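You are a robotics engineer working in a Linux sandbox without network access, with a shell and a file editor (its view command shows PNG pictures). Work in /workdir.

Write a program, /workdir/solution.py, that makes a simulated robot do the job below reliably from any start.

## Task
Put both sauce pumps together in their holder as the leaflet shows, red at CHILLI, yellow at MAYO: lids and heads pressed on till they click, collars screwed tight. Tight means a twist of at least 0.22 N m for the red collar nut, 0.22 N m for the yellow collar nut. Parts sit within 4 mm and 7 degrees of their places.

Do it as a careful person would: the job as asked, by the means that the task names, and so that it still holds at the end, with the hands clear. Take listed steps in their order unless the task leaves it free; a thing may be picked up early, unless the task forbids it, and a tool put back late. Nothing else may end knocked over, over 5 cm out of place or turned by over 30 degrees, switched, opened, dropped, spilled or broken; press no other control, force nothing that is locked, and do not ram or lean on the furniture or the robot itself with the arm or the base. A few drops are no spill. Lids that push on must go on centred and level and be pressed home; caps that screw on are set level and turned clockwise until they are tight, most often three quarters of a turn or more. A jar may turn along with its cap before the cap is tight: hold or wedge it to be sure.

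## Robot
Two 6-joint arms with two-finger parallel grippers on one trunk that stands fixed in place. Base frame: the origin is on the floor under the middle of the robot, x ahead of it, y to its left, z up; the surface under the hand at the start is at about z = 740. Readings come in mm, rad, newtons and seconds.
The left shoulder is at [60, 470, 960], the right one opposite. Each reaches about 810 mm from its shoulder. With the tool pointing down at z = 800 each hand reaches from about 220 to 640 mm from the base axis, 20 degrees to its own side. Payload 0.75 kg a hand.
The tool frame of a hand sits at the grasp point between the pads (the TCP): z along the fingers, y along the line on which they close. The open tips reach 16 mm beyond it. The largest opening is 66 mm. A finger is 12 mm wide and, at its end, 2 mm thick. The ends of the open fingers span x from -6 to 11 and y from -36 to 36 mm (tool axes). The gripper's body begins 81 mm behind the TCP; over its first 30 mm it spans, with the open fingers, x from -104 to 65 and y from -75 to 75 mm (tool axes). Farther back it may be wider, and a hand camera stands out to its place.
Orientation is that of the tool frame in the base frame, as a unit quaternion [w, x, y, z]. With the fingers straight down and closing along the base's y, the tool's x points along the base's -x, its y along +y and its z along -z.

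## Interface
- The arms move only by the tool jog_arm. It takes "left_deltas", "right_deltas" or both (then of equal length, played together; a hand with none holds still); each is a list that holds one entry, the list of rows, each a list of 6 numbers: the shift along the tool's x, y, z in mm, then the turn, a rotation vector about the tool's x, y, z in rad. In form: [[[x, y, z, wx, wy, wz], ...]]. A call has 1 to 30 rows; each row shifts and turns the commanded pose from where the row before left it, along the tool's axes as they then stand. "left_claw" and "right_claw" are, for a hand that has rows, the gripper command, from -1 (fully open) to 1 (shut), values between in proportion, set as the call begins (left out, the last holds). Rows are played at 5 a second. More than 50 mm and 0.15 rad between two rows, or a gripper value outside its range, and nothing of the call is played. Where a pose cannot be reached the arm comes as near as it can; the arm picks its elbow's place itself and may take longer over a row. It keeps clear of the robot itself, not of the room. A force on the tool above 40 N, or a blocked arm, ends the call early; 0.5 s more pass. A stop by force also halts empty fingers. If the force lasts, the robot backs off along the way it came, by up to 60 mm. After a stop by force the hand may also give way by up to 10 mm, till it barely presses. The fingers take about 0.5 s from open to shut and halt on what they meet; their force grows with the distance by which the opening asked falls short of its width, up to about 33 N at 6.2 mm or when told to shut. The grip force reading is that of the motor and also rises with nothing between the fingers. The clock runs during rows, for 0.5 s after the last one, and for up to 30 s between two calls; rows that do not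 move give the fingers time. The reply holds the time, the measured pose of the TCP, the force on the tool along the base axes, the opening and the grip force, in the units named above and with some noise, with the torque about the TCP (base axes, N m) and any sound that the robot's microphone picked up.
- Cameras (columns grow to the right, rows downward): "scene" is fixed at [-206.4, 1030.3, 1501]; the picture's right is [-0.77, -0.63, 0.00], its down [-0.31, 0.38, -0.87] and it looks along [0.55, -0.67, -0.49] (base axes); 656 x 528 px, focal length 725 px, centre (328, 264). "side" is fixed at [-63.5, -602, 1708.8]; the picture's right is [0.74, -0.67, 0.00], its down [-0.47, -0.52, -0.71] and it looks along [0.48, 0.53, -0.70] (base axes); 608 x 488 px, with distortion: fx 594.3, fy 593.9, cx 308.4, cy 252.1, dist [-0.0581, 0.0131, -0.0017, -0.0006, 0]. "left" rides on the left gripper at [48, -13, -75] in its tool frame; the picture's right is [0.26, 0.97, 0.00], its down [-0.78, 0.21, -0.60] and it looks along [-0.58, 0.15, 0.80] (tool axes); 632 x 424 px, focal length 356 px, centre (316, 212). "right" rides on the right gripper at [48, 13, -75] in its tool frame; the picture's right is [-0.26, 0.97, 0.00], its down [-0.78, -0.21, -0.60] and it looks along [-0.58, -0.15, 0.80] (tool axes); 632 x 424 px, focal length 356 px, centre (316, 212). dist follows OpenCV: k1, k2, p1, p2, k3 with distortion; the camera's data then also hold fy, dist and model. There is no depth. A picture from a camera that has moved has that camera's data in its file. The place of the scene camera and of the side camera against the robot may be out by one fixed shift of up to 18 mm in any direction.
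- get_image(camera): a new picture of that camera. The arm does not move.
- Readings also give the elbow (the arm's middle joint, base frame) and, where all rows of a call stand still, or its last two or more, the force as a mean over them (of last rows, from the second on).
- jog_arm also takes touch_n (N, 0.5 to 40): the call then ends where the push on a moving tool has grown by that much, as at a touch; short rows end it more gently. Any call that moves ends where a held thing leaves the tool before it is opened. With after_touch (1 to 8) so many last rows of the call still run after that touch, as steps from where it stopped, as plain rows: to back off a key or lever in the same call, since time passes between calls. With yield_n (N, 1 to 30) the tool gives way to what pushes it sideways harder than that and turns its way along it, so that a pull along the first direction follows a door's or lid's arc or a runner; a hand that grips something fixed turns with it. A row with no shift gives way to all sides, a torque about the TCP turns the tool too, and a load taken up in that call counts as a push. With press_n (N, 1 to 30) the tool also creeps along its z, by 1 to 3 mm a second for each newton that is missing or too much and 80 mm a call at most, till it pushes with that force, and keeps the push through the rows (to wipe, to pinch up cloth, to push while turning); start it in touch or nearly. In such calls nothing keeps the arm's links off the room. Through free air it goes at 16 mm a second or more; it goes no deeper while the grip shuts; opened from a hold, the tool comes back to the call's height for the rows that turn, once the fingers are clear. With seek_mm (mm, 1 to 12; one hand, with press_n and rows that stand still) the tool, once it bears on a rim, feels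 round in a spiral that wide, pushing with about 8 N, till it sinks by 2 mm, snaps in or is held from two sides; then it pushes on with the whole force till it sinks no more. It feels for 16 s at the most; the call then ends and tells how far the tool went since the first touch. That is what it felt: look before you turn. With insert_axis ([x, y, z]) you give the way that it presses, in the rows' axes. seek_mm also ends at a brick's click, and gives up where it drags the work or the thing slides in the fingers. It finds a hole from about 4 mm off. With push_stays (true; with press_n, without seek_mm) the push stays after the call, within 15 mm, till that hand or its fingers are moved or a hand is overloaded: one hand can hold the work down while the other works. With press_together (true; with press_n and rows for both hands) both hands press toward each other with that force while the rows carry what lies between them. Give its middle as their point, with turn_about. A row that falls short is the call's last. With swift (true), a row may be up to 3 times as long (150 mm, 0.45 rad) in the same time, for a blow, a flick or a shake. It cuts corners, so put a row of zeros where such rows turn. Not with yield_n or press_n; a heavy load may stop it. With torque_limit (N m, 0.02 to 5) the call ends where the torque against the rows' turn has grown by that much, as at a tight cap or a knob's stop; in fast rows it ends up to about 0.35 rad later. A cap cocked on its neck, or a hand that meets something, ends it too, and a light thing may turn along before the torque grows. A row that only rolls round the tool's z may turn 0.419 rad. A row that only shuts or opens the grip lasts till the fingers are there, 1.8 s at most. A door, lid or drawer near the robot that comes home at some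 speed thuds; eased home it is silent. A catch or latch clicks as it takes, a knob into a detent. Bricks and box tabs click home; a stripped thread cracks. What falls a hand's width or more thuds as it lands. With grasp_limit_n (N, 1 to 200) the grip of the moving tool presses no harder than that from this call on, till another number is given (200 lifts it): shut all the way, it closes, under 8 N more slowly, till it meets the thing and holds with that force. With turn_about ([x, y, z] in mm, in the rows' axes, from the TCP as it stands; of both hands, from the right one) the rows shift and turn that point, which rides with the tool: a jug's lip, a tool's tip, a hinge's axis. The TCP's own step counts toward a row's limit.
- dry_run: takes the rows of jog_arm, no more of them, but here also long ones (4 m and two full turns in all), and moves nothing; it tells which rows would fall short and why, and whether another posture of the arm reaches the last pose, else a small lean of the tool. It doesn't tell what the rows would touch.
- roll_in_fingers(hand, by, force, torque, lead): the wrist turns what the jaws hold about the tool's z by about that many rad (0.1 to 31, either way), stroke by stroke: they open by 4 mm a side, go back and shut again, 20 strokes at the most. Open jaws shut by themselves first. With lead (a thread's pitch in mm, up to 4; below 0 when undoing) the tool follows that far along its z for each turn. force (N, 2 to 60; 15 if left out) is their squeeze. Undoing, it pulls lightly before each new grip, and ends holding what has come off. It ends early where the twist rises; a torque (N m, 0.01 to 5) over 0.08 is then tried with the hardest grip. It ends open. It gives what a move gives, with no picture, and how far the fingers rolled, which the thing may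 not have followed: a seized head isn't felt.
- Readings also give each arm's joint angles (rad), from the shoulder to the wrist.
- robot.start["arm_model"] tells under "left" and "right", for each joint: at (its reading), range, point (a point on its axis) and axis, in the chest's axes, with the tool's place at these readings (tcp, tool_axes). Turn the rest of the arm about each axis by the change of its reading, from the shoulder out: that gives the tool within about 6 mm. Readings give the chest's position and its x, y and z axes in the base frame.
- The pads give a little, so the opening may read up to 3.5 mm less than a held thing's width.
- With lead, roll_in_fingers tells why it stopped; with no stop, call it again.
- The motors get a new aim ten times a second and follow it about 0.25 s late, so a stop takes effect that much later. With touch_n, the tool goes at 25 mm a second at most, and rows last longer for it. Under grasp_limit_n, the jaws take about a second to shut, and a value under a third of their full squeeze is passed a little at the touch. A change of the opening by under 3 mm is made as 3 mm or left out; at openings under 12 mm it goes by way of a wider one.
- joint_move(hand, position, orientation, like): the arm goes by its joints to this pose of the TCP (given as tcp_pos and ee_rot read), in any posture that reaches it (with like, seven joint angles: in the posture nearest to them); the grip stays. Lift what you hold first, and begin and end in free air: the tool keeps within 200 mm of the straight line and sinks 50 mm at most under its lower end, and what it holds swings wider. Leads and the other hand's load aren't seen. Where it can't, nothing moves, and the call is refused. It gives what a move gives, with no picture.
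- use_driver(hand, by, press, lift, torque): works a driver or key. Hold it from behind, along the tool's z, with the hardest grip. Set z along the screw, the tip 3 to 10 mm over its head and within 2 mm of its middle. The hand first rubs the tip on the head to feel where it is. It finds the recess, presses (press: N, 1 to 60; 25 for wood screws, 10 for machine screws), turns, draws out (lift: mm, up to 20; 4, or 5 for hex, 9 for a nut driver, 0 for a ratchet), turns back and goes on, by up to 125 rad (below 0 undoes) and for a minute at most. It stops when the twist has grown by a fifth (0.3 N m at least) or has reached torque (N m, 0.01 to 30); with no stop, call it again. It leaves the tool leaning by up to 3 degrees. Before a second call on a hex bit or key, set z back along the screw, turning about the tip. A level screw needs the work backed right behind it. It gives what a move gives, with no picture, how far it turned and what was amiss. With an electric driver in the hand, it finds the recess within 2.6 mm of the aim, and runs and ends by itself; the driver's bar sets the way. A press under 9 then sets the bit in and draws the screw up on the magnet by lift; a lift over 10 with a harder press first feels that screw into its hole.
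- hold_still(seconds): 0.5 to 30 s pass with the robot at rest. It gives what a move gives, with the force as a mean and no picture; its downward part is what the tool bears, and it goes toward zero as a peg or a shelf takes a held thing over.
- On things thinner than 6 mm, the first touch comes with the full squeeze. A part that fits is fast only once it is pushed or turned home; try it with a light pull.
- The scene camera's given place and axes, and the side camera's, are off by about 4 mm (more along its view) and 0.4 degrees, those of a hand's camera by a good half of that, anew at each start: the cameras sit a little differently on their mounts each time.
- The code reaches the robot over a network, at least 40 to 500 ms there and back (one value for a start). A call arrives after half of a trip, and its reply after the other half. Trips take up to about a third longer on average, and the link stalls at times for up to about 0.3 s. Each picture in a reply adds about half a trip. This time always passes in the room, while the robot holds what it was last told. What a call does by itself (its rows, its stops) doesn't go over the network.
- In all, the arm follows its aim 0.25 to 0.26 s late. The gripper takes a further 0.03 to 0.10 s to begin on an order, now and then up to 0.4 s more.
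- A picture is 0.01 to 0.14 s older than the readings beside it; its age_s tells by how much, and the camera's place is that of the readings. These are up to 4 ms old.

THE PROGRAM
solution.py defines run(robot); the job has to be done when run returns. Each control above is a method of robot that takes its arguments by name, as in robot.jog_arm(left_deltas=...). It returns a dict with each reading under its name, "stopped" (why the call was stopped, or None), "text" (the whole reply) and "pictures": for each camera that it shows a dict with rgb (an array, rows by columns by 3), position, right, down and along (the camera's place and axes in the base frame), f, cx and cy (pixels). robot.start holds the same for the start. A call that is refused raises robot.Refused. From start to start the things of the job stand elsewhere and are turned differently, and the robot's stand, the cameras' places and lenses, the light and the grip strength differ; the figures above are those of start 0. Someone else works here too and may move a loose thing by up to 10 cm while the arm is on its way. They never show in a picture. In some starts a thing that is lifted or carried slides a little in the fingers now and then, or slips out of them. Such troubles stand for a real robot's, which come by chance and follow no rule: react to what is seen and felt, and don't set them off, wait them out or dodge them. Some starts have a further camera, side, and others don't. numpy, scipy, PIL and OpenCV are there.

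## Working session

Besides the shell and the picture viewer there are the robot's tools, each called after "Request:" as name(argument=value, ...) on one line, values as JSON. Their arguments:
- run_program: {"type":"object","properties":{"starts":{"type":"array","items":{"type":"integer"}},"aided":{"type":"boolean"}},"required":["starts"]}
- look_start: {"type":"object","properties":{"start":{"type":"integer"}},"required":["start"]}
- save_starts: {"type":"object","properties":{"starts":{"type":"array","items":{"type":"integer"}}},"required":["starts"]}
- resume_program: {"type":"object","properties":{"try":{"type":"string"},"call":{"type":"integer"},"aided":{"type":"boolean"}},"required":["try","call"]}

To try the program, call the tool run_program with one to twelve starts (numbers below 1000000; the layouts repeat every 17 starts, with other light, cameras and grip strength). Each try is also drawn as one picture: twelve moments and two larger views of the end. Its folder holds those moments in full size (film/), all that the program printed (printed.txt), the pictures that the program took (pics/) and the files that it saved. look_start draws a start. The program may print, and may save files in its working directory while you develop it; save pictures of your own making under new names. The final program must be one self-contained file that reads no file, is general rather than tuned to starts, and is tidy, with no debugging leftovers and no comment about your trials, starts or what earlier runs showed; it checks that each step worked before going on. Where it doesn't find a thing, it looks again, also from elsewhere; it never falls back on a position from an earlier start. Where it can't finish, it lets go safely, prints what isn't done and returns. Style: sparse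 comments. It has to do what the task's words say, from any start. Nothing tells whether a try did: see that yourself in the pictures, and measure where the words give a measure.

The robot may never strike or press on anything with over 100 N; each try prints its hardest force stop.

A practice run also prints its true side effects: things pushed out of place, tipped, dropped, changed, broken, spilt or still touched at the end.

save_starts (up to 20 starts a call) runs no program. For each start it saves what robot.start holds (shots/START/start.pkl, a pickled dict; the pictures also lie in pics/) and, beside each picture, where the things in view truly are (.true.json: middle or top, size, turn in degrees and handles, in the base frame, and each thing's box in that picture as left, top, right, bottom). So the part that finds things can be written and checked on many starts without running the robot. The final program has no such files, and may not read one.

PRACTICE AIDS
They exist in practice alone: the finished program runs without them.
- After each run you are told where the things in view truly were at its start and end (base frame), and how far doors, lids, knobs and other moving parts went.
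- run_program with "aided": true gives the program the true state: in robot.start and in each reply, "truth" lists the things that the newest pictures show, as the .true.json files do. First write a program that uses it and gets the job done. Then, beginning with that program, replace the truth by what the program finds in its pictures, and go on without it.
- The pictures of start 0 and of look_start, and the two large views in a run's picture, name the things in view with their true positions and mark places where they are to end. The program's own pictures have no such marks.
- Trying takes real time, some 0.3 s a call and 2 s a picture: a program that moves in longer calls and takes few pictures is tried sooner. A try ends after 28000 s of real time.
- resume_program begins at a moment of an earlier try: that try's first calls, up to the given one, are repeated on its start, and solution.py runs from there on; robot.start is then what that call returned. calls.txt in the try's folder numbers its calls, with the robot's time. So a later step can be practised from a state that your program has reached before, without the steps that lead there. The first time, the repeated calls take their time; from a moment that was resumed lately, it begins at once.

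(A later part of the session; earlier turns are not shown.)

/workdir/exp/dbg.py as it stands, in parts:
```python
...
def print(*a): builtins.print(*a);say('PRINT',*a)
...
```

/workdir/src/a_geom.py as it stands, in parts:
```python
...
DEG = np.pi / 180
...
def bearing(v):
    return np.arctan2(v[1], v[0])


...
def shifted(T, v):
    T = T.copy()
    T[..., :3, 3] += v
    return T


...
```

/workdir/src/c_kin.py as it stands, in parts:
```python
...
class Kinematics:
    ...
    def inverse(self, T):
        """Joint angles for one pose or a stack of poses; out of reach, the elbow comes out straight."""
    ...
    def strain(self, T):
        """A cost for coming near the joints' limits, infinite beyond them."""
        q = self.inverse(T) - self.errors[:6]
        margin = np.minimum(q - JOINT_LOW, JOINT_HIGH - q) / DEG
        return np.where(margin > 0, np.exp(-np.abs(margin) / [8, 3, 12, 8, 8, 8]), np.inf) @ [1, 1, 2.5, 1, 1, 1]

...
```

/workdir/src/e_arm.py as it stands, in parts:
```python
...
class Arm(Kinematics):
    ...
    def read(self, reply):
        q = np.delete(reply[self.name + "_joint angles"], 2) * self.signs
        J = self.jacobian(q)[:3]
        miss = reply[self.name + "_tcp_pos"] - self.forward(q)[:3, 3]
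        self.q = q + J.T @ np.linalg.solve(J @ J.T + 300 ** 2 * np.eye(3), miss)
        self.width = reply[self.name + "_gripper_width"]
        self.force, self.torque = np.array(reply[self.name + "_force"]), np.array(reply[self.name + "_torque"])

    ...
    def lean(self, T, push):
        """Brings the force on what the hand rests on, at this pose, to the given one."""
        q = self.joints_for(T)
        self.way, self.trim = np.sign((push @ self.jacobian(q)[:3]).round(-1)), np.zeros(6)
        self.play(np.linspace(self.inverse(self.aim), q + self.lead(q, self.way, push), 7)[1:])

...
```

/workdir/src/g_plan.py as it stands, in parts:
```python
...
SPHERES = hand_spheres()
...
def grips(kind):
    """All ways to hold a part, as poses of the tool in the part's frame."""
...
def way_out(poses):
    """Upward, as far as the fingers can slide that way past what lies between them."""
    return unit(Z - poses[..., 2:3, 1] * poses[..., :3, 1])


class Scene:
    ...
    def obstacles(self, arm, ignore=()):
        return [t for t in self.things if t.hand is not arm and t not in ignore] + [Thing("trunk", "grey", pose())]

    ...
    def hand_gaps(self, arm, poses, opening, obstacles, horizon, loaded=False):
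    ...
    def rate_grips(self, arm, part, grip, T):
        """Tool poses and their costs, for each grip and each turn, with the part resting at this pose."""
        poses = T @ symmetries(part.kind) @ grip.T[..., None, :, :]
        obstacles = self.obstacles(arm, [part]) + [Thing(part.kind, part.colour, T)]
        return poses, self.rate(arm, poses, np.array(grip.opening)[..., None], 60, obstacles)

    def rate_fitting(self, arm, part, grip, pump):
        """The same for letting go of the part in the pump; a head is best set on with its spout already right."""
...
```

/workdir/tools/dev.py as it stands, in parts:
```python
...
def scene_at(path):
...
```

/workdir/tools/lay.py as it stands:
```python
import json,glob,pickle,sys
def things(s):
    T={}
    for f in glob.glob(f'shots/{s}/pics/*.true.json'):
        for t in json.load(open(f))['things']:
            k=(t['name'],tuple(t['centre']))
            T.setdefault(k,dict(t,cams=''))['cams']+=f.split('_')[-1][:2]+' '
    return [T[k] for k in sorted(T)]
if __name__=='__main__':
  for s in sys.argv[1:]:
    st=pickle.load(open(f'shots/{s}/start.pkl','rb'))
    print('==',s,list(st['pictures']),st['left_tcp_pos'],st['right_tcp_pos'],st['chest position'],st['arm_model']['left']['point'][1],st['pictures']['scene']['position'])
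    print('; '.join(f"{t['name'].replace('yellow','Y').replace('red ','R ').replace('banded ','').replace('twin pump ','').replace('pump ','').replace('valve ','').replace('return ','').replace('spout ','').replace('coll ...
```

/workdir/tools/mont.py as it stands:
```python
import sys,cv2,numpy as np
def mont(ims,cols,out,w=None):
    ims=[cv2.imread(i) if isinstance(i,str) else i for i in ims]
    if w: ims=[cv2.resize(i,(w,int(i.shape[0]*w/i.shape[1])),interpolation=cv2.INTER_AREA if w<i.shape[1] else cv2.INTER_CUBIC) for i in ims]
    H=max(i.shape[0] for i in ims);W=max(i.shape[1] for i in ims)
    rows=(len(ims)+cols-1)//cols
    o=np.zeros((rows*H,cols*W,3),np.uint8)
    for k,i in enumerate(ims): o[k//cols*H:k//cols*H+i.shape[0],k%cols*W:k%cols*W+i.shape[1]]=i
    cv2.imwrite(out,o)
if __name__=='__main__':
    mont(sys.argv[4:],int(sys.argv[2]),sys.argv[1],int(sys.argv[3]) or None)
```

Request:
run_program(starts=[209,211,213,214,217,218,219,220], aided=true)

```text
start 209: the program ran to its end; ended at 2534 s after 1711 calls; force stops 0; side effects: none; picture: runs/048_start209/film.png
truly, at the start (base frame, mm): twin pump holder middle [495.0, -77.0, 767.0], turned -83.0 degrees; red banded jar middle [661.0, 321.0, 803.0], turned -90.0 degrees; pump barrel middle [559.0, 362.0, 763.0], turned 86.0 degrees; valve ball middle [434.0, 110.0, 747.0], turned -81.0 degrees; return spring middle [545.0, 216.0, 772.0], turned -138.0 degrees; red plunger middle [566.0, -425.0, 786.0], turned -90.0 degrees; yellow banded jar middle [661.0, -369.0, 803.0], turned -90.0 degrees; pump barrel middle [535.0, -335.0, 767.0], turned 148.0 degrees; valve ball middle [396.0, -404.0, 747.0], turned -71.0 degrees; return spring middle [566.0, -495.0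, 772.0], turned -90.0 degrees; yellow plunger middle [515.0, 280.0, 786.0], turned 89.0 degrees; red jar lid middle [661.0, -481.0, 762.0], turned -90.0 degrees; red collar nut middle [466.0, 333.0, 759.0], turned -90.0 degrees; red spout head middle [349.0, 328.0, 753.0], turned -96.0 degrees; yellow jar lid middle [661.0, 209.0, 762.0], turned -90.0 degrees; yellow collar nut middle [498.0, -495.0, 759.0], turned 100.0 degrees
truly, at the end (base frame, mm): twin pump holder middle [495.0, -77.0, 767.0], turned -83.0 degrees; red banded jar middle [487.0, -21.0, 803.0], turned 100.0 degrees; pump barrel middle [487.0, -20.0, 823.0], turned -27.0 degrees; return spring middle [486.0, -20.0, 848.0], turned 32.0 degrees; yellow banded jar middle [501.0, -136.0, 803.0], turned -107.0 degrees; pump barrel middle [501.0, -136.0, 823.0], turned 98.0 degrees; yellow plunger middle [501.0, -136.0, 910.0], turned 95.0 degrees; red jar lid middle [487.0, -21.0, 865.0], turned -148.0 degrees; red collar nut middle [487.0, -21.0, 881.0], turned 12.0 degrees; red spout head middle [468.0, -23.0, 951.0], turned -85.0 degrees; yellow jar lid middle [501.0, -136.0, 865.0], turned -172.0 degrees; yellow collar nut middle [501.0, -136.0, 881.0], turned 71.0 degrees; yellow spout head middle [482.0, -138.0, 950.0], turned -83.0 degrees; draining tray middle [566.0, -425.0, 766.0], turned -90.0 degrees; teal t-shirt middle [361.0, -819.0, 784.0], its own corners (two of the hem, then the upper outer ends) [[373.0, -888.0, 741.0], [369.0, -678.0, 749.0], [422.0, -765.0, 741.0], [412.0, -804.0, 741.0]], the middle of its top edge [434.0, -749.0, 741.0], 14% lying open; draining tray middle [566.0, 265.0, 766.0], turned -90.0 degrees
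the barrel is no longer where it was; trying again
The red pump is assembled.
The yellow pump is assembled.

start 211: the program ran to its end; ended at 1441 s after 875 calls; force stops 0; side effects: none; picture: runs/048_start211/film.png
truly, at the start (base frame, mm): twin pump holder middle [481.0, -85.0, 767.0], turned 107.0 degrees; red banded jar middle [661.0, 406.0, 803.0], turned -88.0 degrees; pump barrel middle [565.0, 417.0, 812.0], turned -88.0 degrees; valve ball middle [505.0, 169.0, 747.0], turned 136.0 degrees; return spring middle [588.0, 280.0, 772.0], turned 112.0 degrees; red plunger middle [563.0, -377.0, 786.0], turned -90.0 degrees; yellow banded jar middle [659.0, -322.0, 803.0], turned -90.0 degrees; pump barrel middle [511.0, -498.0, 773.0], turned 163.0 degrees; valve ball middle [446.0, -354.0, 755.0], turned 138.0 degrees; return spring middle [563.0, -447.0, 772.0], turned -90.0 degrees; yellow plunger middle [532.0, 313.0, 786.0], turned 121.0 degrees; red jar lid middle [641.0, -444.0, 762.0], turned -179.0 degrees; red collar nut middle [466.0, 412.0, 759.0], turned -88.0 degrees; red spout head middle [424.0, 149.0, 753.0], turned -40.0 degrees; yellow jar lid middle [665.0, 294.0, 762.0], turned -88.0 degrees; yellow collar nut middle [481.0, -292.0, 759.0], turned 131.0 degrees
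truly, at the end (base frame, mm): twin pump holder middle [481.0, -85.0, 767.0], turned 107.0 degrees; red banded jar middle [499.0, -141.0, 803.0], turned -163.0 degrees; pump barrel middle [466.0, -28.0, 823.0], turned -79.0 degrees; valve ball middle [505.0, 169.0, 747.0], turned 136.0 degrees; return spring middle [588.0, 280.0, 772.0], turned 112.0 degrees; red plunger middle [563.0, -377.0, 786.0], turned -90.0 degrees; yellow banded jar middle [465.0, -28.0, 803.0], turned -87.0 degrees; pump barrel middle [499.0, -142.0, 823.0], turned 92.0 degrees; valve ball middle [581.0, 11.0, 747.0], turned -126.0 degrees; return spring middle [563.0, -447.0, 772.0], turned -90.0 degrees; yellow plunger middle [532.0, 313.0, 786.0], turned 121.0 degrees; red jar lid middle [499.0, -141.0, 865.0], turned -171.0 degrees; red collar nut middle [466.0, 411.0, 759.0], turned -88.0 degrees; red spout head middle [424.0, 149.0, 753.0], turned -40.0 degrees; yellow jar lid middle [465.0, -28.0, 865.0], turned -110.0 degrees; yellow collar nut middle [481.0, -292.0, 759.0], turned 131.0 degrees
the ball slipped out of the fingers; trying again
the ball does not sit in its place; trying again
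the ball is no longer where it was; trying again
no grip brings the ball to its place; trying again
no grip brings the ball to its place; trying again
no grip brings the ball to its place; trying again
no grip brings the ball to its place; trying again
no grip brings the ball to its place; trying again
no grip brings the ball to its place; trying again
no grip brings the ball to its place; trying again
CRASH SystemError('too many troubles')

start 213: the program ran to its end; ended at 1937 s after 1287 calls; force stops 1, the hardest at 42 N; side effects: none; picture: runs/048_start213/film.png
truly, at the start (base frame, mm): twin pump holder middle [543.0, -69.0, 767.0], turned -91.0 degrees; red banded jar middle [692.0, 395.0, 803.0], turned -87.0 degrees; pump barrel middle [597.0, 404.0, 812.0], turned -87.0 degrees; valve ball middle [465.0, 138.0, 747.0], turned -159.0 degrees; return spring middle [608.0, 239.0, 772.0], turned 89.0 degrees; red plunger middle [567.0, -447.0, 786.0], turned -29.0 degrees; yellow banded jar middle [711.0, -319.0, 803.0], turned -90.0 degrees; pump barrel middle [595.0, -279.0, 764.0], turned -27.0 degrees; valve ball middle [542.0, -342.0, 755.0], turned 16.0 degrees; return spring middle [619.0, -474.0, 772.0], turned -62.0 degrees; yellow plunger middle [564.0, 335.0, 786.0], turned -15.0 degrees; red jar lid middle [711.0, -431.0, 762.0], turned -90.0 degrees; red collar nut middle [481.0, 409.0, 759.0], turned 179.0 degrees; red spout head middle [454.0, 287.0, 761.0], turned -105.0 degrees; yellow jar lid middle [697.0, 283.0, 762.0], turned -87.0 degrees; yellow collar nut middle [299.0, -344.0, 751.0], turned 5.0 degrees
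truly, at the end (base frame, mm): twin pump holder middle [543.0, -69.0, 767.0], turned -91.0 degrees; red banded jar middle [542.0, -12.0, 803.0], turned -97.0 degrees; pump barrel middle [542.0, -14.0, 877.0], turned -11.0 degrees; valve ball middle [543.0, -6.0, 883.0], turned -153.0 degrees; return spring middle [618.0, 236.0, 772.0], turned 89.0 degrees; red plunger middle [567.0, -447.0, 786.0], turned -29.0 degrees; yellow banded jar middle [543.0, -126.0, 803.0], turned -88.0 degrees; pump barrel middle [544.0, -126.0, 823.0], turned 65.0 degrees; valve ball middle [542.0, -342.0, 755.0], turned 16.0 degrees; return spring middle [619.0, -474.0, 772.0], turned -62.0 degrees; yellow plunger middle [574.0, 332.0, 786.0], turned -15.0 degrees; red jar lid middle [542.0, -12.0, 865.0], turned -50.0 degrees; red collar nut middle [491.0, 406.0, 759.0], turned 178.0 degrees; red spout head middle [464.0, 284.0, 761.0], turned -105.0 degrees; yellow jar lid middle [543.0, -126.0, 865.0], turned 158.0 degrees; yellow collar nut middle [299.0, -344.0, 751.0], turned 5.0 degrees
the ball does not sit in its place; trying again
no grip brings the ball to its place; trying again
no grip brings the ball to its place; trying again
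no grip brings the ball to its place; trying again
the ball is no longer where it was; trying again
the ball is no longer where it was; trying again
the ball is no longer where it was; trying again
the ball is no longer where it was; trying again
stopped in row 1 (left hand): the force on the tool passed its limit at 42 N (the readings are from after the stop); the commanded pose is now the measured one; trying again
the left hand missed its grip; trying again
CRASH SystemError('too many troubles')

start 214: the program ran to its end; ended at 4091 s after 2602 calls; force stops 0; side effects: none; picture: runs/048_start214/film.png
truly, at the start (base frame, mm): twin pump holder middle [473.0, 57.0, 767.0], turned -113.0 degrees; red banded jar middle [711.0, 421.0, 803.0], turned -90.0 degrees; pump barrel middle [566.0, 394.0, 763.0], turned 150.0 degrees; valve ball middle [503.0, 228.0, 747.0], turned 118.0 degrees; return spring middle [624.0, 266.0, 772.0], turned 170.0 degrees; red plunger middle [648.0, -423.0, 786.0], turned 3.0 degrees; yellow banded jar middle [718.0, -274.0, 803.0], turned -92.0 degrees; pump barrel middle [542.0, -193.0, 755.0], turned 76.0 degrees; valve ball middle [594.0, -412.0, 755.0], turned 118.0 degrees; return spring middle [608.0, -426.0, 772.0], turned 141.0 degrees; yellow plunger middle [601.0, 307.0, 786.0], turned 90.0 degrees; red jar lid middle [732.0, -403.0, 763.0], turned 9.0 degrees; red collar nut middle [516.0, 433.0, 759.0], turned -90.0 degrees; red spout head middle [382.0, 259.0, 753.0], turned 10.0 degrees; yellow jar lid middle [711.0, 309.0, 762.0], turned -90.0 degrees; yellow collar nut middle [347.0, -298.0, 751.0], turned 108.0 degrees
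truly, at the end (base frame, mm): twin pump holder middle [473.0, 57.0, 767.0], turned -113.0 degrees; red banded jar middle [496.0, 108.0, 803.0], turned -103.0 degrees; pump barrel middle [496.0, 108.0, 823.0], turned 41.0 degrees; return spring middle [497.0, 109.0, 848.0], turned 151.0 degrees; red plunger middle [496.0, 109.0, 910.0], turned -14.0 degrees; yellow banded jar middle [452.0, 4.0, 803.0], turned -171.0 degrees; pump barrel middle [452.0, 4.0, 823.0], turned -149.0 degrees; valve ball middle [452.0, 4.0, 829.0], turned -35.0 degrees; return spring middle [452.0, 5.0, 848.0], turned 97.0 degrees; yellow plunger middle [451.0, 4.0, 910.0], turned -79.0 degrees; red jar lid middle [496.0, 108.0, 865.0], turned 45.0 degrees; red collar nut middle [496.0, 108.0, 881.0], turned -108.0 degrees; red spout head middle [478.0, 117.0, 949.0], turned -113.0 degrees; yellow jar lid middle [452.0, 4.0, 865.0], turned -150.0 degrees; yellow collar nut middle [452.0, 4.0, 881.0], turned -59.0 degrees; yellow spout head middle [434.0, 12.0, 950.0], turned -113.0 degrees
the red nut does not go home; trying again
the red nut does not go home; trying again
The red pump is assembled.
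The yellow pump is assembled.

start 217: the program ran to its end; ended at 2924 s after 1746 calls; force stops 0; side effects: none; picture: runs/048_start217/film.png
truly, at the start (base frame, mm): twin pump holder middle [514.0, -22.0, 767.0], turned -87.0 degrees; red banded jar middle [655.0, 462.0, 803.0], turned -91.0 degrees; pump barrel middle [594.0, 490.0, 766.0], turned 158.0 degrees; valve ball middle [497.0, 338.0, 755.0], turned 26.0 degrees; return spring middle [537.0, 308.0, 772.0], turned 83.0 degrees; red plunger middle [547.0, -351.0, 786.0], turned -17.0 degrees; yellow banded jar middle [661.0, -269.0, 803.0], turned -90.0 degrees; pump barrel middle [595.0, -252.0, 765.0], turned -35.0 degrees; valve ball middle [400.0, -318.0, 747.0], turned 133.0 degrees; return spring middle [547.0, -424.0, 772.0], turned 8.0 degrees; yellow plunger middle [559.0, 408.0, 786.0], turned -91.0 degrees; red jar lid middle [664.0, -396.0, 763.0], turned -64.0 degrees; red collar nut middle [498.0, 476.0, 759.0], turned -12.0 degrees; red spout head middle [493.0, 214.0, 753.0], turned -39.0 degrees; yellow jar lid middle [653.0, 350.0, 762.0], turned -91.0 degrees; yellow collar nut middle [483.0, -390.0, 759.0], turned 18.0 degrees
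truly, at the end (base frame, mm): twin pump holder middle [514.0, -23.0, 767.0], turned -87.0 degrees; red banded jar middle [511.0, 34.0, 803.0], turned 168.0 degrees; pump barrel middle [511.0, 35.0, 823.0], turned 25.0 degrees; valve ball middle [511.0, 35.0, 829.0], turned 127.0 degrees; return spring middle [511.0, 35.0, 848.0], turned -55.0 degrees; red plunger middle [511.0, 35.0, 910.0], turned 23.0 degrees; yellow banded jar middle [516.0, -82.0, 803.0], turned -130.0 degrees; pump barrel middle [516.0, -82.0, 823.0], turned -152.0 degrees; valve ball middle [516.0, -82.0, 829.0], turned 133.0 degrees; return spring middle [516.0, -83.0, 848.0], turned 1.0 degrees; yellow plunger middle [516.0, -82.0, 910.0], turned -160.0 degrees; red jar lid middle [511.0, 34.0, 865.0], turned -118.0 degrees; red collar nut middle [511.0, 34.0, 881.0], turned -49.0 degrees; red spout head middle [491.0, 35.0, 949.0], turned -91.0 degrees; yellow jar lid middle [516.0, -82.0, 865.0], turned -121.0 degrees; yellow collar nut middle [516.0, -82.0, 881.0], turned 48.0 degrees
the red plunger is no longer where it was; trying again
The red pump is assembled.
The yellow pump is assembled.

start 218: the program ran to its end; ended at 2750 s after 1912 calls; force stops 1, the hardest at 40 N; side effects: none; picture: runs/048_start218/film.png
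truly, at the start (base frame, mm): twin pump holder middle [434.0, 42.0, 767.0], turned -5.0 degrees; red banded jar middle [651.0, 383.0, 803.0], turned -88.0 degrees; pump barrel middle [511.0, 293.0, 763.0], turned 87.0 degrees; valve ball middle [478.0, 247.0, 755.0], turned -108.0 degrees; return spring middle [518.0, 246.0, 772.0], turned -176.0 degrees; red plunger middle [566.0, -375.0, 786.0], turned -90.0 degrees; yellow banded jar middle [659.0, -307.0, 803.0], turned 11.0 degrees; pump barrel middle [537.0, -295.0, 764.0], turned -8.0 degrees; valve ball middle [404.0, -374.0, 747.0], turned 145.0 degrees; return spring middle [566.0, -445.0, 772.0], turned -90.0 degrees; yellow plunger middle [541.0, 358.0, 786.0], turned 164.0 degrees; red jar lid middle [661.0, -431.0, 762.0], turned -90.0 degrees; red collar nut middle [455.0, 387.0, 759.0], turned -88.0 degrees; red spout head middle [444.0, 183.0, 753.0], turned -105.0 degrees; yellow jar lid middle [656.0, 271.0, 762.0], turned -88.0 degrees; yellow collar nut middle [464.0, -331.0, 759.0], turned -127.0 degrees
truly, at the end (base frame, mm): twin pump holder middle [434.0, 42.0, 767.0], turned -5.0 degrees; red banded jar middle [378.0, 48.0, 803.0], turned 97.0 degrees; pump barrel middle [378.0, 48.0, 823.0], turned -99.0 degrees; valve ball middle [378.0, 48.0, 829.0], turned 6.0 degrees; return spring middle [378.0, 49.0, 848.0], turned -15.0 degrees; red plunger middle [377.0, 49.0, 910.0], turned -116.0 degrees; yellow banded jar middle [494.0, 38.0, 803.0], turned -17.0 degrees; pump barrel middle [494.0, 38.0, 823.0], turned 36.0 degrees; valve ball middle [494.0, 38.0, 829.0], turned -99.0 degrees; return spring middle [494.0, 38.0, 848.0], turned 172.0 degrees; yellow plunger middle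 [494.0, 38.0, 910.0], turned 24.0 degrees; red jar lid middle [378.0, 48.0, 865.0], turned 115.0 degrees; red collar nut middle [378.0, 48.0, 881.0], turned 85.0 degrees; red spout head middle [374.0, 29.0, 950.0], turned -11.0 degrees; yellow jar lid middle [494.0, 38.0, 865.0], turned -173.0 degrees; yellow collar nut middle [494.0, 38.0, 881.0], turned -114.0 degrees
stopped in row 1 (right hand): the force on the tool passed its limit at 40 N (the readings are from after the stop); the commanded pose is now the measured one; trying again
The red pump is assembled.
The yellow pump is assembled.

start 219: the program ran to its end; ended at 3380 s after 2622 calls; force stops 0; side effects: sp collar red is still touched; picture: runs/048_start219/film.png
truly, at the start (base frame, mm): twin pump holder middle [486.0, 32.0, 767.0], turned -93.0 degrees; red banded jar middle [661.0, 471.0, 803.0], turned -90.0 degrees; pump barrel middle [566.0, 485.0, 812.0], turned -90.0 degrees; valve ball middle [383.0, 457.0, 747.0], turned 67.0 degrees; return spring middle [760.0, 521.0, 750.0], turned 94.0 degrees; red plunger middle [552.0, -242.0, 786.0], turned 72.0 degrees; yellow banded jar middle [661.0, -219.0, 803.0], turned -90.0 degrees; pump barrel middle [592.0, -167.0, 774.0], turned 175.0 degrees; valve ball middle [387.0, -203.0, 747.0], turned -3.0 degrees; return spring middle [540.0, -325.0, 772.0], turned 82.0 degrees; yellow plunger middle [527.0, 431.0, 786.0], turned -87.0 degrees; red jar lid middle [661.0, -331.0, 762.0], turned -90.0 degrees; red collar nut middle [466.0, 483.0, 759.0], turned -90.0 degrees; red spout head middle [497.0, 262.0, 753.0], turned 66.0 degrees; yellow jar lid middle [661.0, 359.0, 762.0], turned -90.0 degrees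; yellow collar nut middle [370.0, -273.0, 751.0], turned 76.0 degrees
truly, at the end (base frame, mm): twin pump holder middle [486.0, 32.0, 767.0], turned -93.0 degrees; red banded jar middle [488.0, 90.0, 803.0], turned -106.0 degrees; pump barrel middle [488.0, 91.0, 823.0], turned -89.0 degrees; return spring middle [488.0, 92.0, 848.0], turned 155.0 degrees; red plunger middle [489.0, 97.0, 911.0], turned 27.0 degrees; yellow banded jar middle [483.0, -27.0, 803.0], turned -88.0 degrees; pump barrel middle [483.0, -27.0, 823.0], turned 138.0 degrees; return spring middle [483.0, -28.0, 848.0], turned 146.0 degrees; yellow plunger middle [484.0, -27.0, 910.0], turned -79.0 degrees; red jar lid middle [488.0, 90.0, 865.0], turned -85.0 degrees; red collar nut middle [497.0, 91.0, 980.0], turned 27.0 degrees; red spout head middle [497.0, 262.0, 753.0], turned 66.0 degrees; yellow jar lid middle [483.0, -27.0, 865.0], turned -102.0 degrees; yellow collar nut middle [370.0, -273.0, 751.0], turned 76.0 degrees; yellow spout head middle [399.0, -340.0, 757.0], turned 85.0 degrees; sauce pump leaflet middle [696.0, 70.0, 873.0], turned -90.0 degrees
the red nut slipped out of the fingers; trying again
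the red nut does not go past the barrel; trying again
the red nut does not go past the barrel; trying again
the red nut does not go past the barrel; trying again
the red nut does not go past the barrel; trying again
the red nut does not go past the barrel; trying again
the left arm does not get to its goal; trying again
the left arm does not get to its goal; trying again
CRASH SystemError('too many troubles')

start 220: the program ran to its end; ended at 2426 s after 1582 calls; force stops 0; side effects: none; picture: runs/048_start220/film.png
truly, at the start (base frame, mm): twin pump holder middle [517.0, 0.0, 767.0], turned 113.0 degrees; red banded jar middle [708.0, 435.0, 803.0], turned -91.0 degrees; pump barrel middle [613.0, 450.0, 812.0], turned -91.0 degrees; valve ball middle [426.0, 328.0, 747.0], turned 9.0 degrees; return spring middle [614.0, 333.0, 772.0], turned 104.0 degrees; red plunger middle [570.0, -414.0, 786.0], turned 35.0 degrees; yellow banded jar middle [684.0, -264.0, 803.0], turned -79.0 degrees; pump barrel middle [586.0, -291.0, 763.0], turned 4.0 degrees; valve ball middle [478.0, -269.0, 755.0], turned 27.0 degrees; return spring middle [637.0, -358.0, 772.0], turned -47.0 degrees; yellow plunger middle [568.0, 365.0, 786.0], turned -136.0 degrees; red jar lid middle [711.0, -381.0, 762.0], turned -90.0 degrees; red collar nut middle [513.0, 449.0, 759.0], turned -91.0 degrees; red spout head middle [510.0, 296.0, 762.0], turned 2.0 degrees; yellow jar lid middle [707.0, 323.0, 762.0], turned -91.0 degrees; yellow collar nut middle [300.0, -232.0, 751.0], turned -133.0 degrees
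truly, at the end (base frame, mm): twin pump holder middle [517.0, 0.0, 767.0], turned 113.0 degrees; red banded jar middle [541.0, -54.0, 803.0], turned 155.0 degrees; pump barrel middle [494.0, 54.0, 823.0], turned 141.0 degrees; valve ball middle [494.0, 54.0, 829.0], turned -27.0 degrees; return spring middle [494.0, 54.0, 848.0], turned -54.0 degrees; red plunger middle [540.0, -55.0, 910.0], turned -26.0 degrees; yellow banded jar middle [495.0, 53.0, 803.0], turned -176.0 degrees; pump barrel middle [540.0, -55.0, 823.0], turned -27.0 degrees; valve ball middle [540.0, -55.0, 829.0], turned 149.0 degrees; return spring middle [540.0, -55.0, 848.0], turned -124.0 degrees; yellow plunger middle [495.0, 54.0, 910.0], turned 102.0 degrees; red jar lid middle [541.0, -54.0, 865.0], turned 164.0 degrees; red collar nut middle [541.0, -54.0, 881.0], turned 45.0 degrees; red spout head middle [558.0, -47.0, 950.0], turned 114.0 degrees; yellow jar lid middle [495.0, 53.0, 865.0], turned 135.0 degrees; yellow collar nut middle [495.0, 53.0, 881.0], turned -179.0 degrees
the red nut is no longer where it was; trying again
The red pump is assembled.
The yellow pump is assembled.
```

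```bash
cd /workdir; cat tools/lg.sh; grep -n "install\|PRINT" runs/048_start211/log.txt | sed -n '6,12p' | cut -c1-120; grep -n "install\|PRINT" runs/048_start213/log.txt | sed -n '5,9p' | cut -c1-120
```

```text
#!/bin/bash
# lg.sh run from to [width]: squeezed log lines between two call numbers
awk -v a=$2 -v b=$3 '$1+0>=a && $1+0<=b' /workdir/runs/$1/log.txt | sed 's/ slack.*//; s/\[ */[/g; s/ *\]/]/g; s/  */ /g; s/truth d/T/g; s/\.[0-9]\{5,\}//g' | sed 's/^ //' | cut -c1-${4:-150}
252: 453  install barrel [t=724]
298: 505  install ball [t=806]
314: 536   PRINT the ball slipped out of the fingers; trying again
337: 557   PRINT the ball does not sit in its place; trying again
351: 593   PRINT the ball is no longer where it was; trying again
362: 620   PRINT no grip brings the ball to its place; trying again
384: 723   PRINT no grip brings the ball to its place; trying again
185: 352  install barrel [t=500]
223: 408  install barrel [t=582]
261: 466  install ball [t=679]
306: 562   PRINT the ball does not sit in its place; trying again
322: 691   PRINT no grip brings the ball to its place; trying again
```

```bash
cd /workdir && tools/lg.sh 048_start211 505 620 130 | grep -v "^[0-9]* fit\|^[0-9]* ball T"; echo; tools/lg.sh 048_start213 366 408 170
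```

```text
505 match barrel 0.65 d[-2.9 2.6 2. 0.2 0.6 7.1] T[2.3 0.8 -1.5] y-79 t0
505 confirm barrel (0) True
505 barrel T1 T[0.7 0.9 -0.3] y-79 t0 | holder T0 T[1.1 1.1 -0.7] y107 t0 | jar T0 T[-0.7 2.3 -0.2] y-87 t0 | lid T0 T[0.2 2.7 -0.
505 match barrel 0.64 d[-0.4 1.2 1.4 0.2 -0.6 -0.7] T[1.8 -0. -1.7] y-79 t0
505 confirm barrel (0) True
505 check_seat left barrel (5) True [-0.4 3.8 2.2 0.9 -0.1 5.8]
505 install ball [t=806]
505 locate ball 
521 around head 0.31/329
521 match ball 0.60 d[1.4 -0.1 -2.7 -0. 0. 4.1] T[-2.1 2.4 2.7] y138 t0
521 confirm ball (0) True
521 take right ball 
525 match ball 0.47 d[-1.4 1.8 -0. 0. 0. -3.4] T[-0.7 0.7 -0.8] y138 t0
525 confirm ball (0) True
525 around
528 settle (2) [-0.5 -0.1 1.5 -0.5 0.3 0.3]
532 settle (3) [0.6 0. 0.8 -0.1 -0.3 -0.1]
532 reach_round right (7) lean 0 miss [0.6 0.1 0.8]
533 shut right (1) 12.0
534 insert right 
535 !! right jog_arm stopped in row 8 (right hand): the held thing left the tool; the commanded pose is now the measured one [] [4
536 PRINT the ball slipped out of the fingers; trying again
536 back_off 
536 fasten right ball 
540 gleams ball [0.04, 0.01]
543 gleams ball [0.04, 0.0]
547 gleams ball [0.09, 0.0]
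550 gleams ball [0.1, 0.0]
554 gleams ball [0.07, 0.0]
557 gleams ball [0.07, 0.0]
557 check_seat right ball (21) False [-1.5 0.6 -0. -0. 0. -0.2]
557 PRINT the ball does not sit in its place; trying again
557 back_off 
557 locate ball 
572 around head 0.26/62
572 match ball 0.00 d[0. 0. 0. 0. 0. 0.] T[84. 155.7 -82.] y-126 t143
572 confirm ball (0) False
572 best (0) ball [578.7 -0.6 755.1] [-16. -16. -10.]
585 around nut 0.32/41
585 match ball 0.35 d[-0.2 0.7 0.3 0. -0. -0.2] T[2.5 10.9 -8.4] y-126 t143
585 confirm ball (0) True
585 take left ball 
593 match ball 0.01 d[-0.2 0.3 -0. 0. 0. 0.] T[2.7 10.6 -8.4] y-126 t143
593 confirm ball (0) False
593 PRINT the ball is no longer where it was; trying again
593 back_off 
594 locate ball 
605 around tray 0.27/23
605 match ball 0.15 d[7.6 -1.2 -0.1 -0. 0. 0.3] T[-5.1 12.1 -8.3] y-126 t143
605 confirm ball (0) False
605 best (0) ball [579.7 8.5 747.] [-24. -5.]
620 around
620 match ball 0.51 d[0.1 -0.1 -0.2 -0. -0. 2.] T[1.2 2.7 0.2] y-126 t143
620 confirm ball (0) True
620 PRINT no grip brings the ball to its place; trying again
620 back_off 
620 take_stock 

383 match barrel 0.78 d[1.1 0.5 -3. -0.4 0.6 -1.] T[-8.7 -4.2 0.4] y-60 t1
383 match barrel 0.67 d[0.4 -0.1 -0.4 0. 0.2 -0.] T[-8.1 -4. 0.1] y-60 t1
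383 fit barrel 0.80/276 d[1.1 0.1 -3.2 -0.3 0.6 -1.2] | holder 0.79/73 d[-1.7 -0.7 0. -0. 0. -0.6] | jar 0.86/146 d[0.5 -0.6 -0.4 -0.5 -0.1 -0.5] | lid 0.85/403 d[-0.2 0.
383 barrel T0 T[-8.7 -4. 0.4] y-60 t1 | holder T0 T[-8.4 -1.3 -0.5] y-91 t0 | jar T0 T[-9.6 -2.9 -0.1] y-93 t0 | lid T0 T[-9.5 -3. 0.2] y-47 t0
383 inspect left (14) lean 41
383 feed left lid 0 4 
384 settle (0) [-0.5 -1.4 -2.2 -0.1 0.3 -0.1]
385 dip 874 (1) -6.0 F[-2.7 2.8 -1.] T[-9. -3.4 0.7] y-61 t1
388 descend (3) [-0.3 1.6 1.7] F[-4. 4.5 -1.4] T[-9.3 -3.7 0.5] y-61 t0
388 feed left lid 55 1.2 
391 settle (2) [0.5 0.4 -0.7 0.6 0.2 0.1]
392 dip 874 (1) -6.4 F[0.3 -0.8 0.8] T[-9.3 -3.5 0.1] y-61 t1
393 descend (1) [-0.8 0.7 4.9] F[-0.4 1.8 -0.1] T[-10. -3.4 0.7] y-61 t0
396 descend (3) [-1.6 1.1 1.4] F[0.3 -0.7 5.6] T[-10.4 -4. 0.5] y-61 t0
400 match barrel 0.63 d[0.7 0.1 -1.1 -0.1 0.5 0.1] T[-9.4 -3.9 -0.1] y-61 t0
400 match barrel 0.64 d[-0.2 -0. 0.2 0. -0.1 -0.] T[-9.5 -3.7 -0.] y-61 t0
400 fit barrel 0.78/68 d[0.6 -0. -1.1 -0. 0.5 0.] | holder 0.77/81 d[0.4 0.5 -0. -0. 0. 0.1] | jar 0.94/87 d[1.2 -0.6 0. 0.2 0.1 0.] | lid 0.85/251 d[1.1 -1.2 0.1 0.4 0.9
400 barrel T0 T[-9.9 -3.4 0.7] y-61 t0 | holder T0 T[-8.8 -1.7 -0.5] y-91 t0 | jar T0 T[-10.9 -3.1 -0.2] y-92 t1 | lid T1 T[-10.9 -3.7 1.2] y-45 t1
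400 inspect left (4) lean 41
402 fasten left barrel 
408 match barrel 0.67 d[-1. -0.9 -0.1 -0.5 -1.1 -0.2] T[-10.6 -2.3 0.6] y-64 t0
408 confirm barrel (0) True
408 fit barrel 0.72/129 d[-3.5 -0. 0.2 -0.2 -0.2 -0.2] | holder 0.95/35 d[0.9 1.1 -0. -0. 0. 0.3] | jar 0.96/95 d[-3. 0.2 0.1 -0.5 -0.1 -0.] | lid 0.91/188 d[-3.2 1.2 0.1
408 barrel T0 T[-9.1 -2.9 0.3] y-64 t0 | holder T0 T[-9.7 -2.9 -0.5] y-91 t0 | jar T0 T[-9.8 -3.7 -0.3] y-95 t0 | lid T0 T[-9.5 -4. 0.] y-49 t0
408 match barrel 0.66 d[0.5 -0.1 -0.2 -0. -0.1 0.1] T[-9.5 -2.8 0.5] y-64 t0
408 confirm barrel (0) True
408 check_seat left barrel (6) True [0.5 -1.6 0. -0.3 -0.3 -0.4]
408 install barrel [t=582]
408 fit_part barrel 
408 take right barrel 
```

```bash
cd /workdir && tools/lg.sh 048_start213 466 1290 130 | grep -v "^[0-9]* fit \|^[0-9]* ball T\|settle\|around\|back_off\|best (0) [^b]\|best (0) barrel\|confirm ball\|fit_part" | head -70; ls runs/048_start213/dbg | grep bore | grep jpg
```

```text
466 match barrel 0.62 d[0.5 -0.4 -0.5 -0.3 0.6 -1.5] T[-8.2 -2.4 1.] y65 t0
466 confirm barrel (0) True
466 barrel T0 T[-8.3 -2.6 0.6] y65 t0 | holder T0 T[-8.1 -2.2 -0.5] y-91 t0 | jar T0 T[-8.7 -2. -0.2] y-88 t0 | lid T0 T[-8.8 -2.3
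466 match barrel 0.69 d[1.7 -0.2 -1. 0.3 0.1 0.4] T[-10.1 -2. 1.5] y65 t0
466 confirm barrel (0) True
466 check_seat right barrel (8) True [2.6 -0.2 -1. 0.2 0. -2.]
466 install ball [t=679]
466 locate ball 
483 match ball 0.72 d[0.8 0.6 -0.6 -0. 0. -3.6] T[-8.6 -3.4 0.8] y-159 t141
483 take left ball 
487 match ball 0.60 d[-0.5 0.4 -0. -0. 0. -2.8] T[-8.1 -3.8 0.] y-159 t141
492 reach_round left (5) lean 0 miss [0.9 0.1 0.7]
493 shut left (1) 12.2
494 insert left 
511 match ball 0.19 d[-0. -0. -0. -0. 0. 0.] T[-8.4 -2.4 0.5] y-138 t148
511 match ball 0.17 d[0. -0. 0. -0. -0. 0.] T[-8.4 -2.4 0.6] y-138 t148
511 inspect left (15) lean 36
511 feed left barrel 0 1.2 
515 dip 896 (1) -4.8 F[-2.3 3.3 2.8] T[-9.1 -2.6 0.4] y-140 t148
515 descend (0) [1. -0.6 4.8] F[-2.3 3.3 2.8] T[-9.1 -2.6 0.4] y-140 t148
515 descend (0) [1. -0.6 4.8] F[-2.3 3.3 2.8] T[-9.1 -2.6 0.4] y-140 t148
517 fasten left ball 
525 gleams ball [0.03, 0.01]
532 gleams ball [0.01, 0.0]
539 gleams ball [0.03, 0.01]
546 gleams ball [0.01, 0.0]
553 gleams ball [0.03, 0.01]
562 gleams ball [0.01, 0.0]
562 check_seat left ball (45) False [-1.4 -0.7 -0. -0. 0. -0.8]
562 PRINT the ball does not sit in its place; trying again
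562 locate ball 
576 match ball 0.00 d[0. 0. 0. 0. 0. 0.] T[-9.5 -5.5 54.] y-153 t144
576 best (0) ball [462.9 399.5 762.2] [-6. -6. -5.]
592 match ball 0.13 d[-8.4 5.9 -0.8 0. 0. 1.5] T[88.5 -411.5 121.7] y-153 t144
592 survey 
677 best (0) ball [769.5 -266.8 755.] [-17. -16. -14.]
691 match ball 0.28 d[0.7 1.2 0.9 0. -0. 1.5] T[-228.1 -76.4 -0.9] y16 t0
691 PRINT no grip brings the ball to its place; trying again
691 locate ball 
707 match ball 0.30 d[1.3 0.1 -0.2 0. 0. -2.3] T[-229.4 -76.5 -0.7] y16 t0
707 PRINT no grip brings the ball to its place; trying again
707 locate ball 
721 match ball 0.26 d[-1.7 -0.3 0.4 0. -0. 1.6] T[-227.7 -76.2 -1.1] y16 t0
721 best (0) ball [772.1 -263.1 755.] [-9. -5. -4.]
733 match ball 0.29 d[1.8 0.7 -0.6 0. 0. 1.4] T[-231.8 -79.5 0.6] y16 t0
733 PRINT no grip brings the ball to its place; trying again
733 take_stock 
735 survey 
824 best (0) ball [551.3 -338.5 754.9] [-38. -5.]
824 best (0) ball [774.9 -263.6 755.] [-14. -13. -11.]
824 locate ball 
838 match ball 0.14 d[1.2 14.8 -0.4 -0. -0. 3.6] T[-233.9 -92.6 0.5] y16 t0
838 best (0) ball [774.4 -263.1 755.] [-6. -5. -5.]
850 match ball 0.17 d[-1.5 11.2 0.6 -0. 0. 4.5] T[-230.9 -90. -0.6] y16 t0
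850 survey 
936 best (0) ball [750.7 451.1 755.] [-15. -11. -10.]
957 match ball 0.31 d[-1.1 -1.5 0.1 0. -0. 0.8] T[-206.6 -455.6 127.9] y-153 t144
957 take left ball 
961 match ball 0.23 d[-4.2 5.4 0. -0. -0. -7.9] T[-202.5 -458.6 127.1] y-153 t144
961 PRINT the ball is no longer where it was; trying again
961 locate ball 
978 match ball 0.29 d[-1.6 2.5 -0.7 0. 0. -1.6] T[-205.1 -455.7 127.8] y-153 t144
978 take left ball 
982 match ball 0.21 d[-3.4 4. -0. 0. 0. 1.3] T[-201.8 -457. 126.8] y-153 t144
982 PRINT the ball is no longer where it was; trying again
982 locate ball 
999 match ball 0.29 d[-1.3 3.3 0.3 0. 0. 1.7] T[-203.9 -456.3 126.5] y-153 t144
999 take left ball 
1003 match ball 0.22 d[0. 3. 0. 0. 0. 4.4] T[-204. -457.2 124.9] y-153 t144
1003 PRINT the ball is no longer where it was; trying again
0525_check_bore_ball.jpg
0532_check_bore_ball.jpg
0539_check_bore_ball.jpg
0546_check_bore_ball.jpg
0553_check_bore_ball.jpg
0562_check_bore_ball.jpg
```

```bash
cd /workdir && cat > /tmp/b.py <<'E'
exec(open('tools/dev.py').read())
S,part=scene_at('runs/048_start211/dbg/0620_confirm_ball.pkl');g=grips('ball')
print(part.T, part.middle)
for a in S.arms:
    P,c=S.rate_grips(a,part,g,part.T);lean=np.arccos(-P[...,2,2])/DEG
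    st=a.strain(shifted(P,-3*way_out(P)));st2=a.strain(shifted(P,60*way_out(P)))
    print(a.name,c.min(1),S.rate_fitting(a,part,g,S.pumps[0])[1].min(1),np.unique(lean[np.isfinite(st)].round()),np.unique(lean[np.isfinite(st+st2)].round()))
    k=np.unravel_index(np.argmin(a.inverse(P)[...,1]),lean.shape);print(lean[k],a.inverse(P[k])/DEG,a.errors[:6]/DEG)
E
python3 /tmp/b.py
```

```text
[[  1.    -0.09  -0.   579.8 ]
 [  0.09   1.     0.     8.34]
 [  0.    -0.     1.   746.77]
 [  0.     0.     0.     1.  ]] [579.8    8.34 746.77]
left [inf inf] [5.24 5.25] [36. 48. 60.] [36. 48. 60.]
48.007658174116855 [ -40.57   59.93   65.11  -25.43    7.79 -151.76] [ 1.44 -0.06  0.19 -4.43  0.02  1.19]
right [inf inf] [2.1 2.1] [48. 60.] [48. 60.]
48.00097817246556 [ 41.94  62.11  60.37  13.13   9.81 165.05] [ 2.01  0.83 -0.33 -6.12 -0.44  1.73]
```

```bash
cd /workdir && cat >> /tmp/b.py <<'E'
    ok=np.isfinite(st+st2)[1]
    for T,l in zip(P[1][ok],lean[1][ok]):
        o=[]
        for t in [None]+S.obstacles(a):
            G=S.hand_gaps(a,T[None],23,[t] if t else [],9)[0]
            if G.min()<.5 and (not o or G.min()<o[0][1]-.01): o.append((str(t),G.min().round(1),SPHERES[G.argmin(),:3].round()))
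        if l<50: print(round(l),round(bearing(T[:3,2])/DEG),round(T[2,0],1),o)
E
python3 /tmp/b.py | tail -n +7 | cut -c1-170 | head -30
```

```text
48 -65 0.7 [('None', np.float64(-6.2), array([ -89.,    2., -115.])), ('tray', np.float64(-6.2), array([ -89.,    2., -115.])), ('tray', np.float64(-6.2), array([ -89.,  
36 -55 0.6 [('leaflet', np.float64(-2.3), array([ 8., -1., 16.]))]
48 -55 0.7 [('None', np.float64(-6.2), array([ -89.,    2., -115.])), ('tray', np.float64(-6.2), array([ -89.,    2., -115.])), ('tray', np.float64(-6.2), array([ -89.,  
36 -25 0.6 [('leaflet', np.float64(0.3), array([ 8., -1., 16.])), ('holder', np.float64(-6.0), array([-19.,  16., -52.])), ('yellow jar', np.float64(-16.4), array([  4., 
48 -25 0.7 [('None', np.float64(-6.2), array([ -89.,   -2., -115.])), ('tray', np.float64(-6.2), array([ -89.,   -2., -115.])), ('tray', np.float64(-6.2), array([ -89.,  
48 -15 0.7 [('None', np.float64(-6.2), array([ -89.,   -2., -115.])), ('tray', np.float64(-6.2), array([ -89.,   -2., -115.])), ('tray', np.float64(-6.2), array([ -89.,  
48 -65 -0.7 [('leaflet', np.float64(-2.3), array([ 8.,  1., 16.]))]
48 -55 -0.7 [('leaflet', np.float64(-2.0), array([ 4.,  1., 16.]))]
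36 -55 -0.6 [('leaflet', np.float64(-2.3), array([ 1.,  1., 16.])), ('yellow jar', np.float64(-2.9), array([-11., -62., -88.]))]
36 -45 -0.6 [('leaflet', np.float64(-1.6), array([ 1.,  1., 16.])), ('holder', np.float64(-2.9), array([ 43., -11., -95.])), ('yellow jar', np.float64(-12.0), array([-11.
36 -35 -0.6 [('leaflet', np.float64(-0.5), array([ 1.,  1., 16.])), ('holder', np.float64(-12.7), array([ 43., -11., -95.])), ('yellow jar', np.float64(-18.7), array([  4
48 -25 -0.7 [('holder', np.float64(-25.4), array([ 43., -11., -95.]))]
36 -25 -0.6 [('holder', np.float64(-16.9), array([ 43., -11., -95.]))]
48 -15 -0.7 [('holder', np.float64(-38.1), array([ 43., -11., -95.]))]
right [inf inf] [2.1 2.1] [48. 60.] [48. 60.]
48.00097817246556 [ 41.94  62.11  60.37  13.13   9.81 165.05] [ 2.01  0.83 -0.33 -6.12 -0.44  1.73]
48 25 -0.7 [('holder', np.float64(-18.7), array([ 43., -11., -95.])), ('yellow jar', np.float64(-27.8), array([  -8.,    0., -132.])), ('yellow lid', np.float64(-42.6), a
48 35 -0.7 [('leaflet', np.float64(-0.0), array([ 1., -1., 16.])), ('holder', np.float64(-36.3), array([ 43., -11., -95.])), ('yellow jar', np.float64(-40.6), array([  -8
48 55 -0.7 [('leaflet', np.float64(-2.0), array([ 4., -1., 16.])), ('holder', np.float64(-37.9), array([ 43.,  11., -95.])), ('red jar', np.float64(-28.3), array([  -2., 
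48 65 -0.7 [('leaflet', np.float64(-2.3), array([ 8., -1., 16.])), ('holder', np.float64(-37.9), array([ 43.,  11., -95.])), ('red jar', np.float64(-29.0), array([  -2., 
48 25 0.7 [('None', np.float64(-6.2), array([ -89.,   -2., -115.])), ('tray', np.float64(-6.2), array([ -89.,   -2., -115.])), ('tray', np.float64(-6.2), array([ -89.,   
48 35 0.7 [('None', np.float64(-6.2), array([ -89.,   -2., -115.])), ('tray', np.float64(-6.2), array([ -89.,   -2., -115.])), ('tray', np.float64(-6.2), array([ -89.,   
48 55 0.7 [('None', np.float64(-6.2), array([ -89.,   -2., -115.])), ('tray', np.float64(-6.2), array([ -89.,   -2., -115.])), ('tray', np.float64(-6.2), array([ -89.,   
48 65 0.7 [('None', np.float64(-6.2), array([ -89.,   -2., -115.])), ('tray', np.float64(-6.2), array([ -89.,   -2., -115.])), ('tray', np.float64(-6.2), array([ -89.,   
```

```bash
cd /workdir && grep -n "install nut\|PRINT" runs/048_start219/log.txt | cut -c1-100 | head -4; n=$(grep "install nut" runs/048_start219/log.txt | head -1 | awk '{print $1}'); tools/lg.sh 048_start219 $n $((n+190)) 135 | grep -v "^[0-9]* fit \|settle\|around\|back_off\|confirm \|fit_part\|^[0-9]* plunger T\|match plunger" | head -64
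```

```text
478: 838  install nut [t=1120]
490: 857   PRINT the red nut slipped out of the fingers; trying again
589:1143   PRINT the red nut does not go past the barrel; trying again
672:1349   PRINT the red nut does not go past the barrel; trying again
838 match yellow plunger 0.82 d[0.7 -1. 0.2 -0. 0.6 -0.9] T[-1.7 -1.8 -1.6] y-79 t0
838 match yellow plunger 0.81 d[-0.1 -0.2 0. -0. 0. -0.2] T[-1.6 -1.9 -1.5] y-79 t0
838 check_seat left yellow plunger (5) True [-0.5 0.8 1.2 0.6 0.7 38.3]
838 install nut [t=1120]
838 take left red nut 
846 match red nut 0.85 d[-0.9 0.6 0. -0. 0. 0.3] T[-3.2 -2.3 -0.4] y-90 t0
852 reach_round left (6) lean 16 miss [0.2 -0.1 0.2]
853 shut left (1) 50.1
854 insert left 
856 !! left jog_arm stopped in row 8 (left hand): the held thing left the tool; the commanded pose is now the measured one ['heard: thu
857 PRINT the red nut slipped out of the fingers; trying again
857 locate red nut 
874 match red nut 0.12 d[1.3 -1.4 -0.1 -0.2 0.9 -0.3] T[-42.8 147.9 5.5] y121 t180
874 best (0) red nut [453.2 391.7 759.5] [-32. -5.]
892 match red nut 0.82 d[0.5 0.1 -0.2 -0. 0.1 1.1] T[-3.7 -1.9 -0.3] y121 t180
892 take left red nut 
897 match red nut 0.72 d[-0.5 -1.3 0. -0. 0.1 1.6] T[-3.2 -0.6 -0.3] y121 t180
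901 reach_round left (4) lean 16 miss [0.5 0.7 -1.1]
902 shut left (1) 50.1
903 insert left 
919 match red nut 0.70 d[-0. -0.1 -0.1 0.2 0.4 0.] T[-3.1 -1.9 -1.1] y38 t180
919 match red nut 0.70 d[0. 0. -0. -0.1 0.1 0.] T[-3.2 -2.3 -0.4] y38 t180
919 nut T1 T[-2.1 -0.9 -0.5] y38 t180 | holder T0 T[-1.1 -0.8 -0.5] y-93 t0 | jar T0 T[-1.6 -1.2 0.2] y-107 t0 | lid T0 T[-1.7 -0.8 0.1
919 inspect left (13) lean 16
919 feed left plunger 0 4 
921 dip 944 (1) -3.4 F[-1.8 0.7 0.4] T[-1.4 -0.7 -0.5] y37 t179
922 descend (1) [0.2 -0.5 0.1] F[5.2 -4.4 0.7] T[-1.4 -0.8 -0.9] y37 t180
922 feed left plunger 17.5 0.8 
926 dip 944 (1) -3.9 F[-1.7 0.4 0.4] T[-1.8 0. -0.5] y37 t180
927 descend (1) [-1.8 -1.2 1.] F[5.8 -3.9 -0.8] T[-1.3 -0.5 -0.5] y37 t179
927 feed left barrel 0 0.8 
935 dip 882 (2) 5.3 F[-0.5 0.6 5.5] T[-1.9 0.2 -0.8] y38 t180
940 dip 882 (2) 5.3 F[-3.4 2.3 4.1] T[-1.2 -0.5 -0.8] y37 t180
947 dip 882 (1) 5.7 F[-4.3 3.1 3.5] T[-1.4 0.3 -1.1] y38 t179
963 match red nut 0.74 d[0.3 -0.1 -0.3 0.2 0.8 -0.1] T[-2.1 -1. -1.8] y37 t179
963 match red nut 0.79 d[-0. -0. 0. 0. 0. -0.] T[-2.5 -1.9 -1.1] y37 t179
963 nut T1 T[-3.2 -1.1 -0.5] y37 t179 | holder T0 T[-0.9 -1.4 -0.4] y-93 t0 | jar T0 T[-2.1 -1.9 -0.5] y-107 t0 | lid T0 T[-2.4 -1.6 -0
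963 inspect left (15) lean 18
969 dip 883 (2) 4.6 F[-3.2 2.6 1.6] T[-2.9 -0.8 -0.6] y38 t179
978 dip 883 (2) 4.9 F[-0.9 0.7 5.] T[-2.7 -0.6 -0.9] y37 t178
983 dip 883 (2) 4.3 F[-3.1 3.6 3.5] T[-3.4 -0.8 -0.4] y38 t180
990 dip 883 (2) 4.1 F[-1.7 2. 8.1] T[-3.1 -1.1 -0.2] y38 t180
1009 match red nut 0.72 d[0. 0.5 -0.2 0.1 1.3 -0.] T[-3.4 -1.5 -1.5] y38 t178
1009 match red nut 0.71 d[0. 0. -0. 0. 0. -0.] T[-3.3 -2.4 -0.9] y38 t178
1009 nut T1 T[-2.8 -0.2 -0.3] y38 t178 | holder T0 T[-0.4 -0.2 -0.4] y-93 t0 | jar T0 T[-1.8 -0.7 -0.4] y-106 t0 | lid T0 T[-2. -0.5 0.
1009 inspect left (18) lean 19
1015 dip 883 (2) 4.4 F[-1.6 2.4 6.8] T[-2.6 -0.1 -0.5] y38 t179
1021 dip 883 (2) 4.0 F[-2.2 1.4 4.7] T[-2. 0. -0.1] y38 t180
1028 dip 883 (2) 4.3 F[-5.4 4.3 7.] T[-2.2 0.6 -0.3] y38 t180
```

```bash
cd /workdir && cat > tools/slips.py <<'E'
import glob,re
n=0
for d in sorted(glob.glob('runs/0[3-9]*')):
    try: L=open(d+'/log.txt').read().split('\n')
    except: continue
    takes=sum(' take ' in l for l in L);n+=takes
    for i,l in enumerate(L):
        if 'slipped out' in l and 'PRINT' in l:
            sh=[x for x in L[:i] if ' shut ' in x][-1].split()[0];b=[x for x in L[:i] if '!!' in x][-1]
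            m=[re.search(r'truth d.*',x)[0] for x in L[i:i+30] if 'match' in x and 'truth d' in x][:1]
            print(d[5:],l.split('PRINT the')[1].split(' slipped')[0],'take#',sum(' take ' in x for x in L[:i]),'calls after shut',int(l.split()[0])-int(sh),re.findall(r'\[[-\d. ]+\]',b),re.sub(' +',' ',str(m)))
print(n,'takes')
E
python3 tools/slips.py | cut -c1-170
```

```text
Traceback (most recent call last):
  File "/workdir/tools/slips.py", line 9, in <module>
    sh=[x for x in L[:i] if ' shut ' in x][-1].split()[0];b=[x for x in L[:i] if '!!' in x][-1]
       ~~~~~~~~~~~~~~~~~~~~~~~~~~~~~~~~~~~^^^^
IndexError: list index out of range
```

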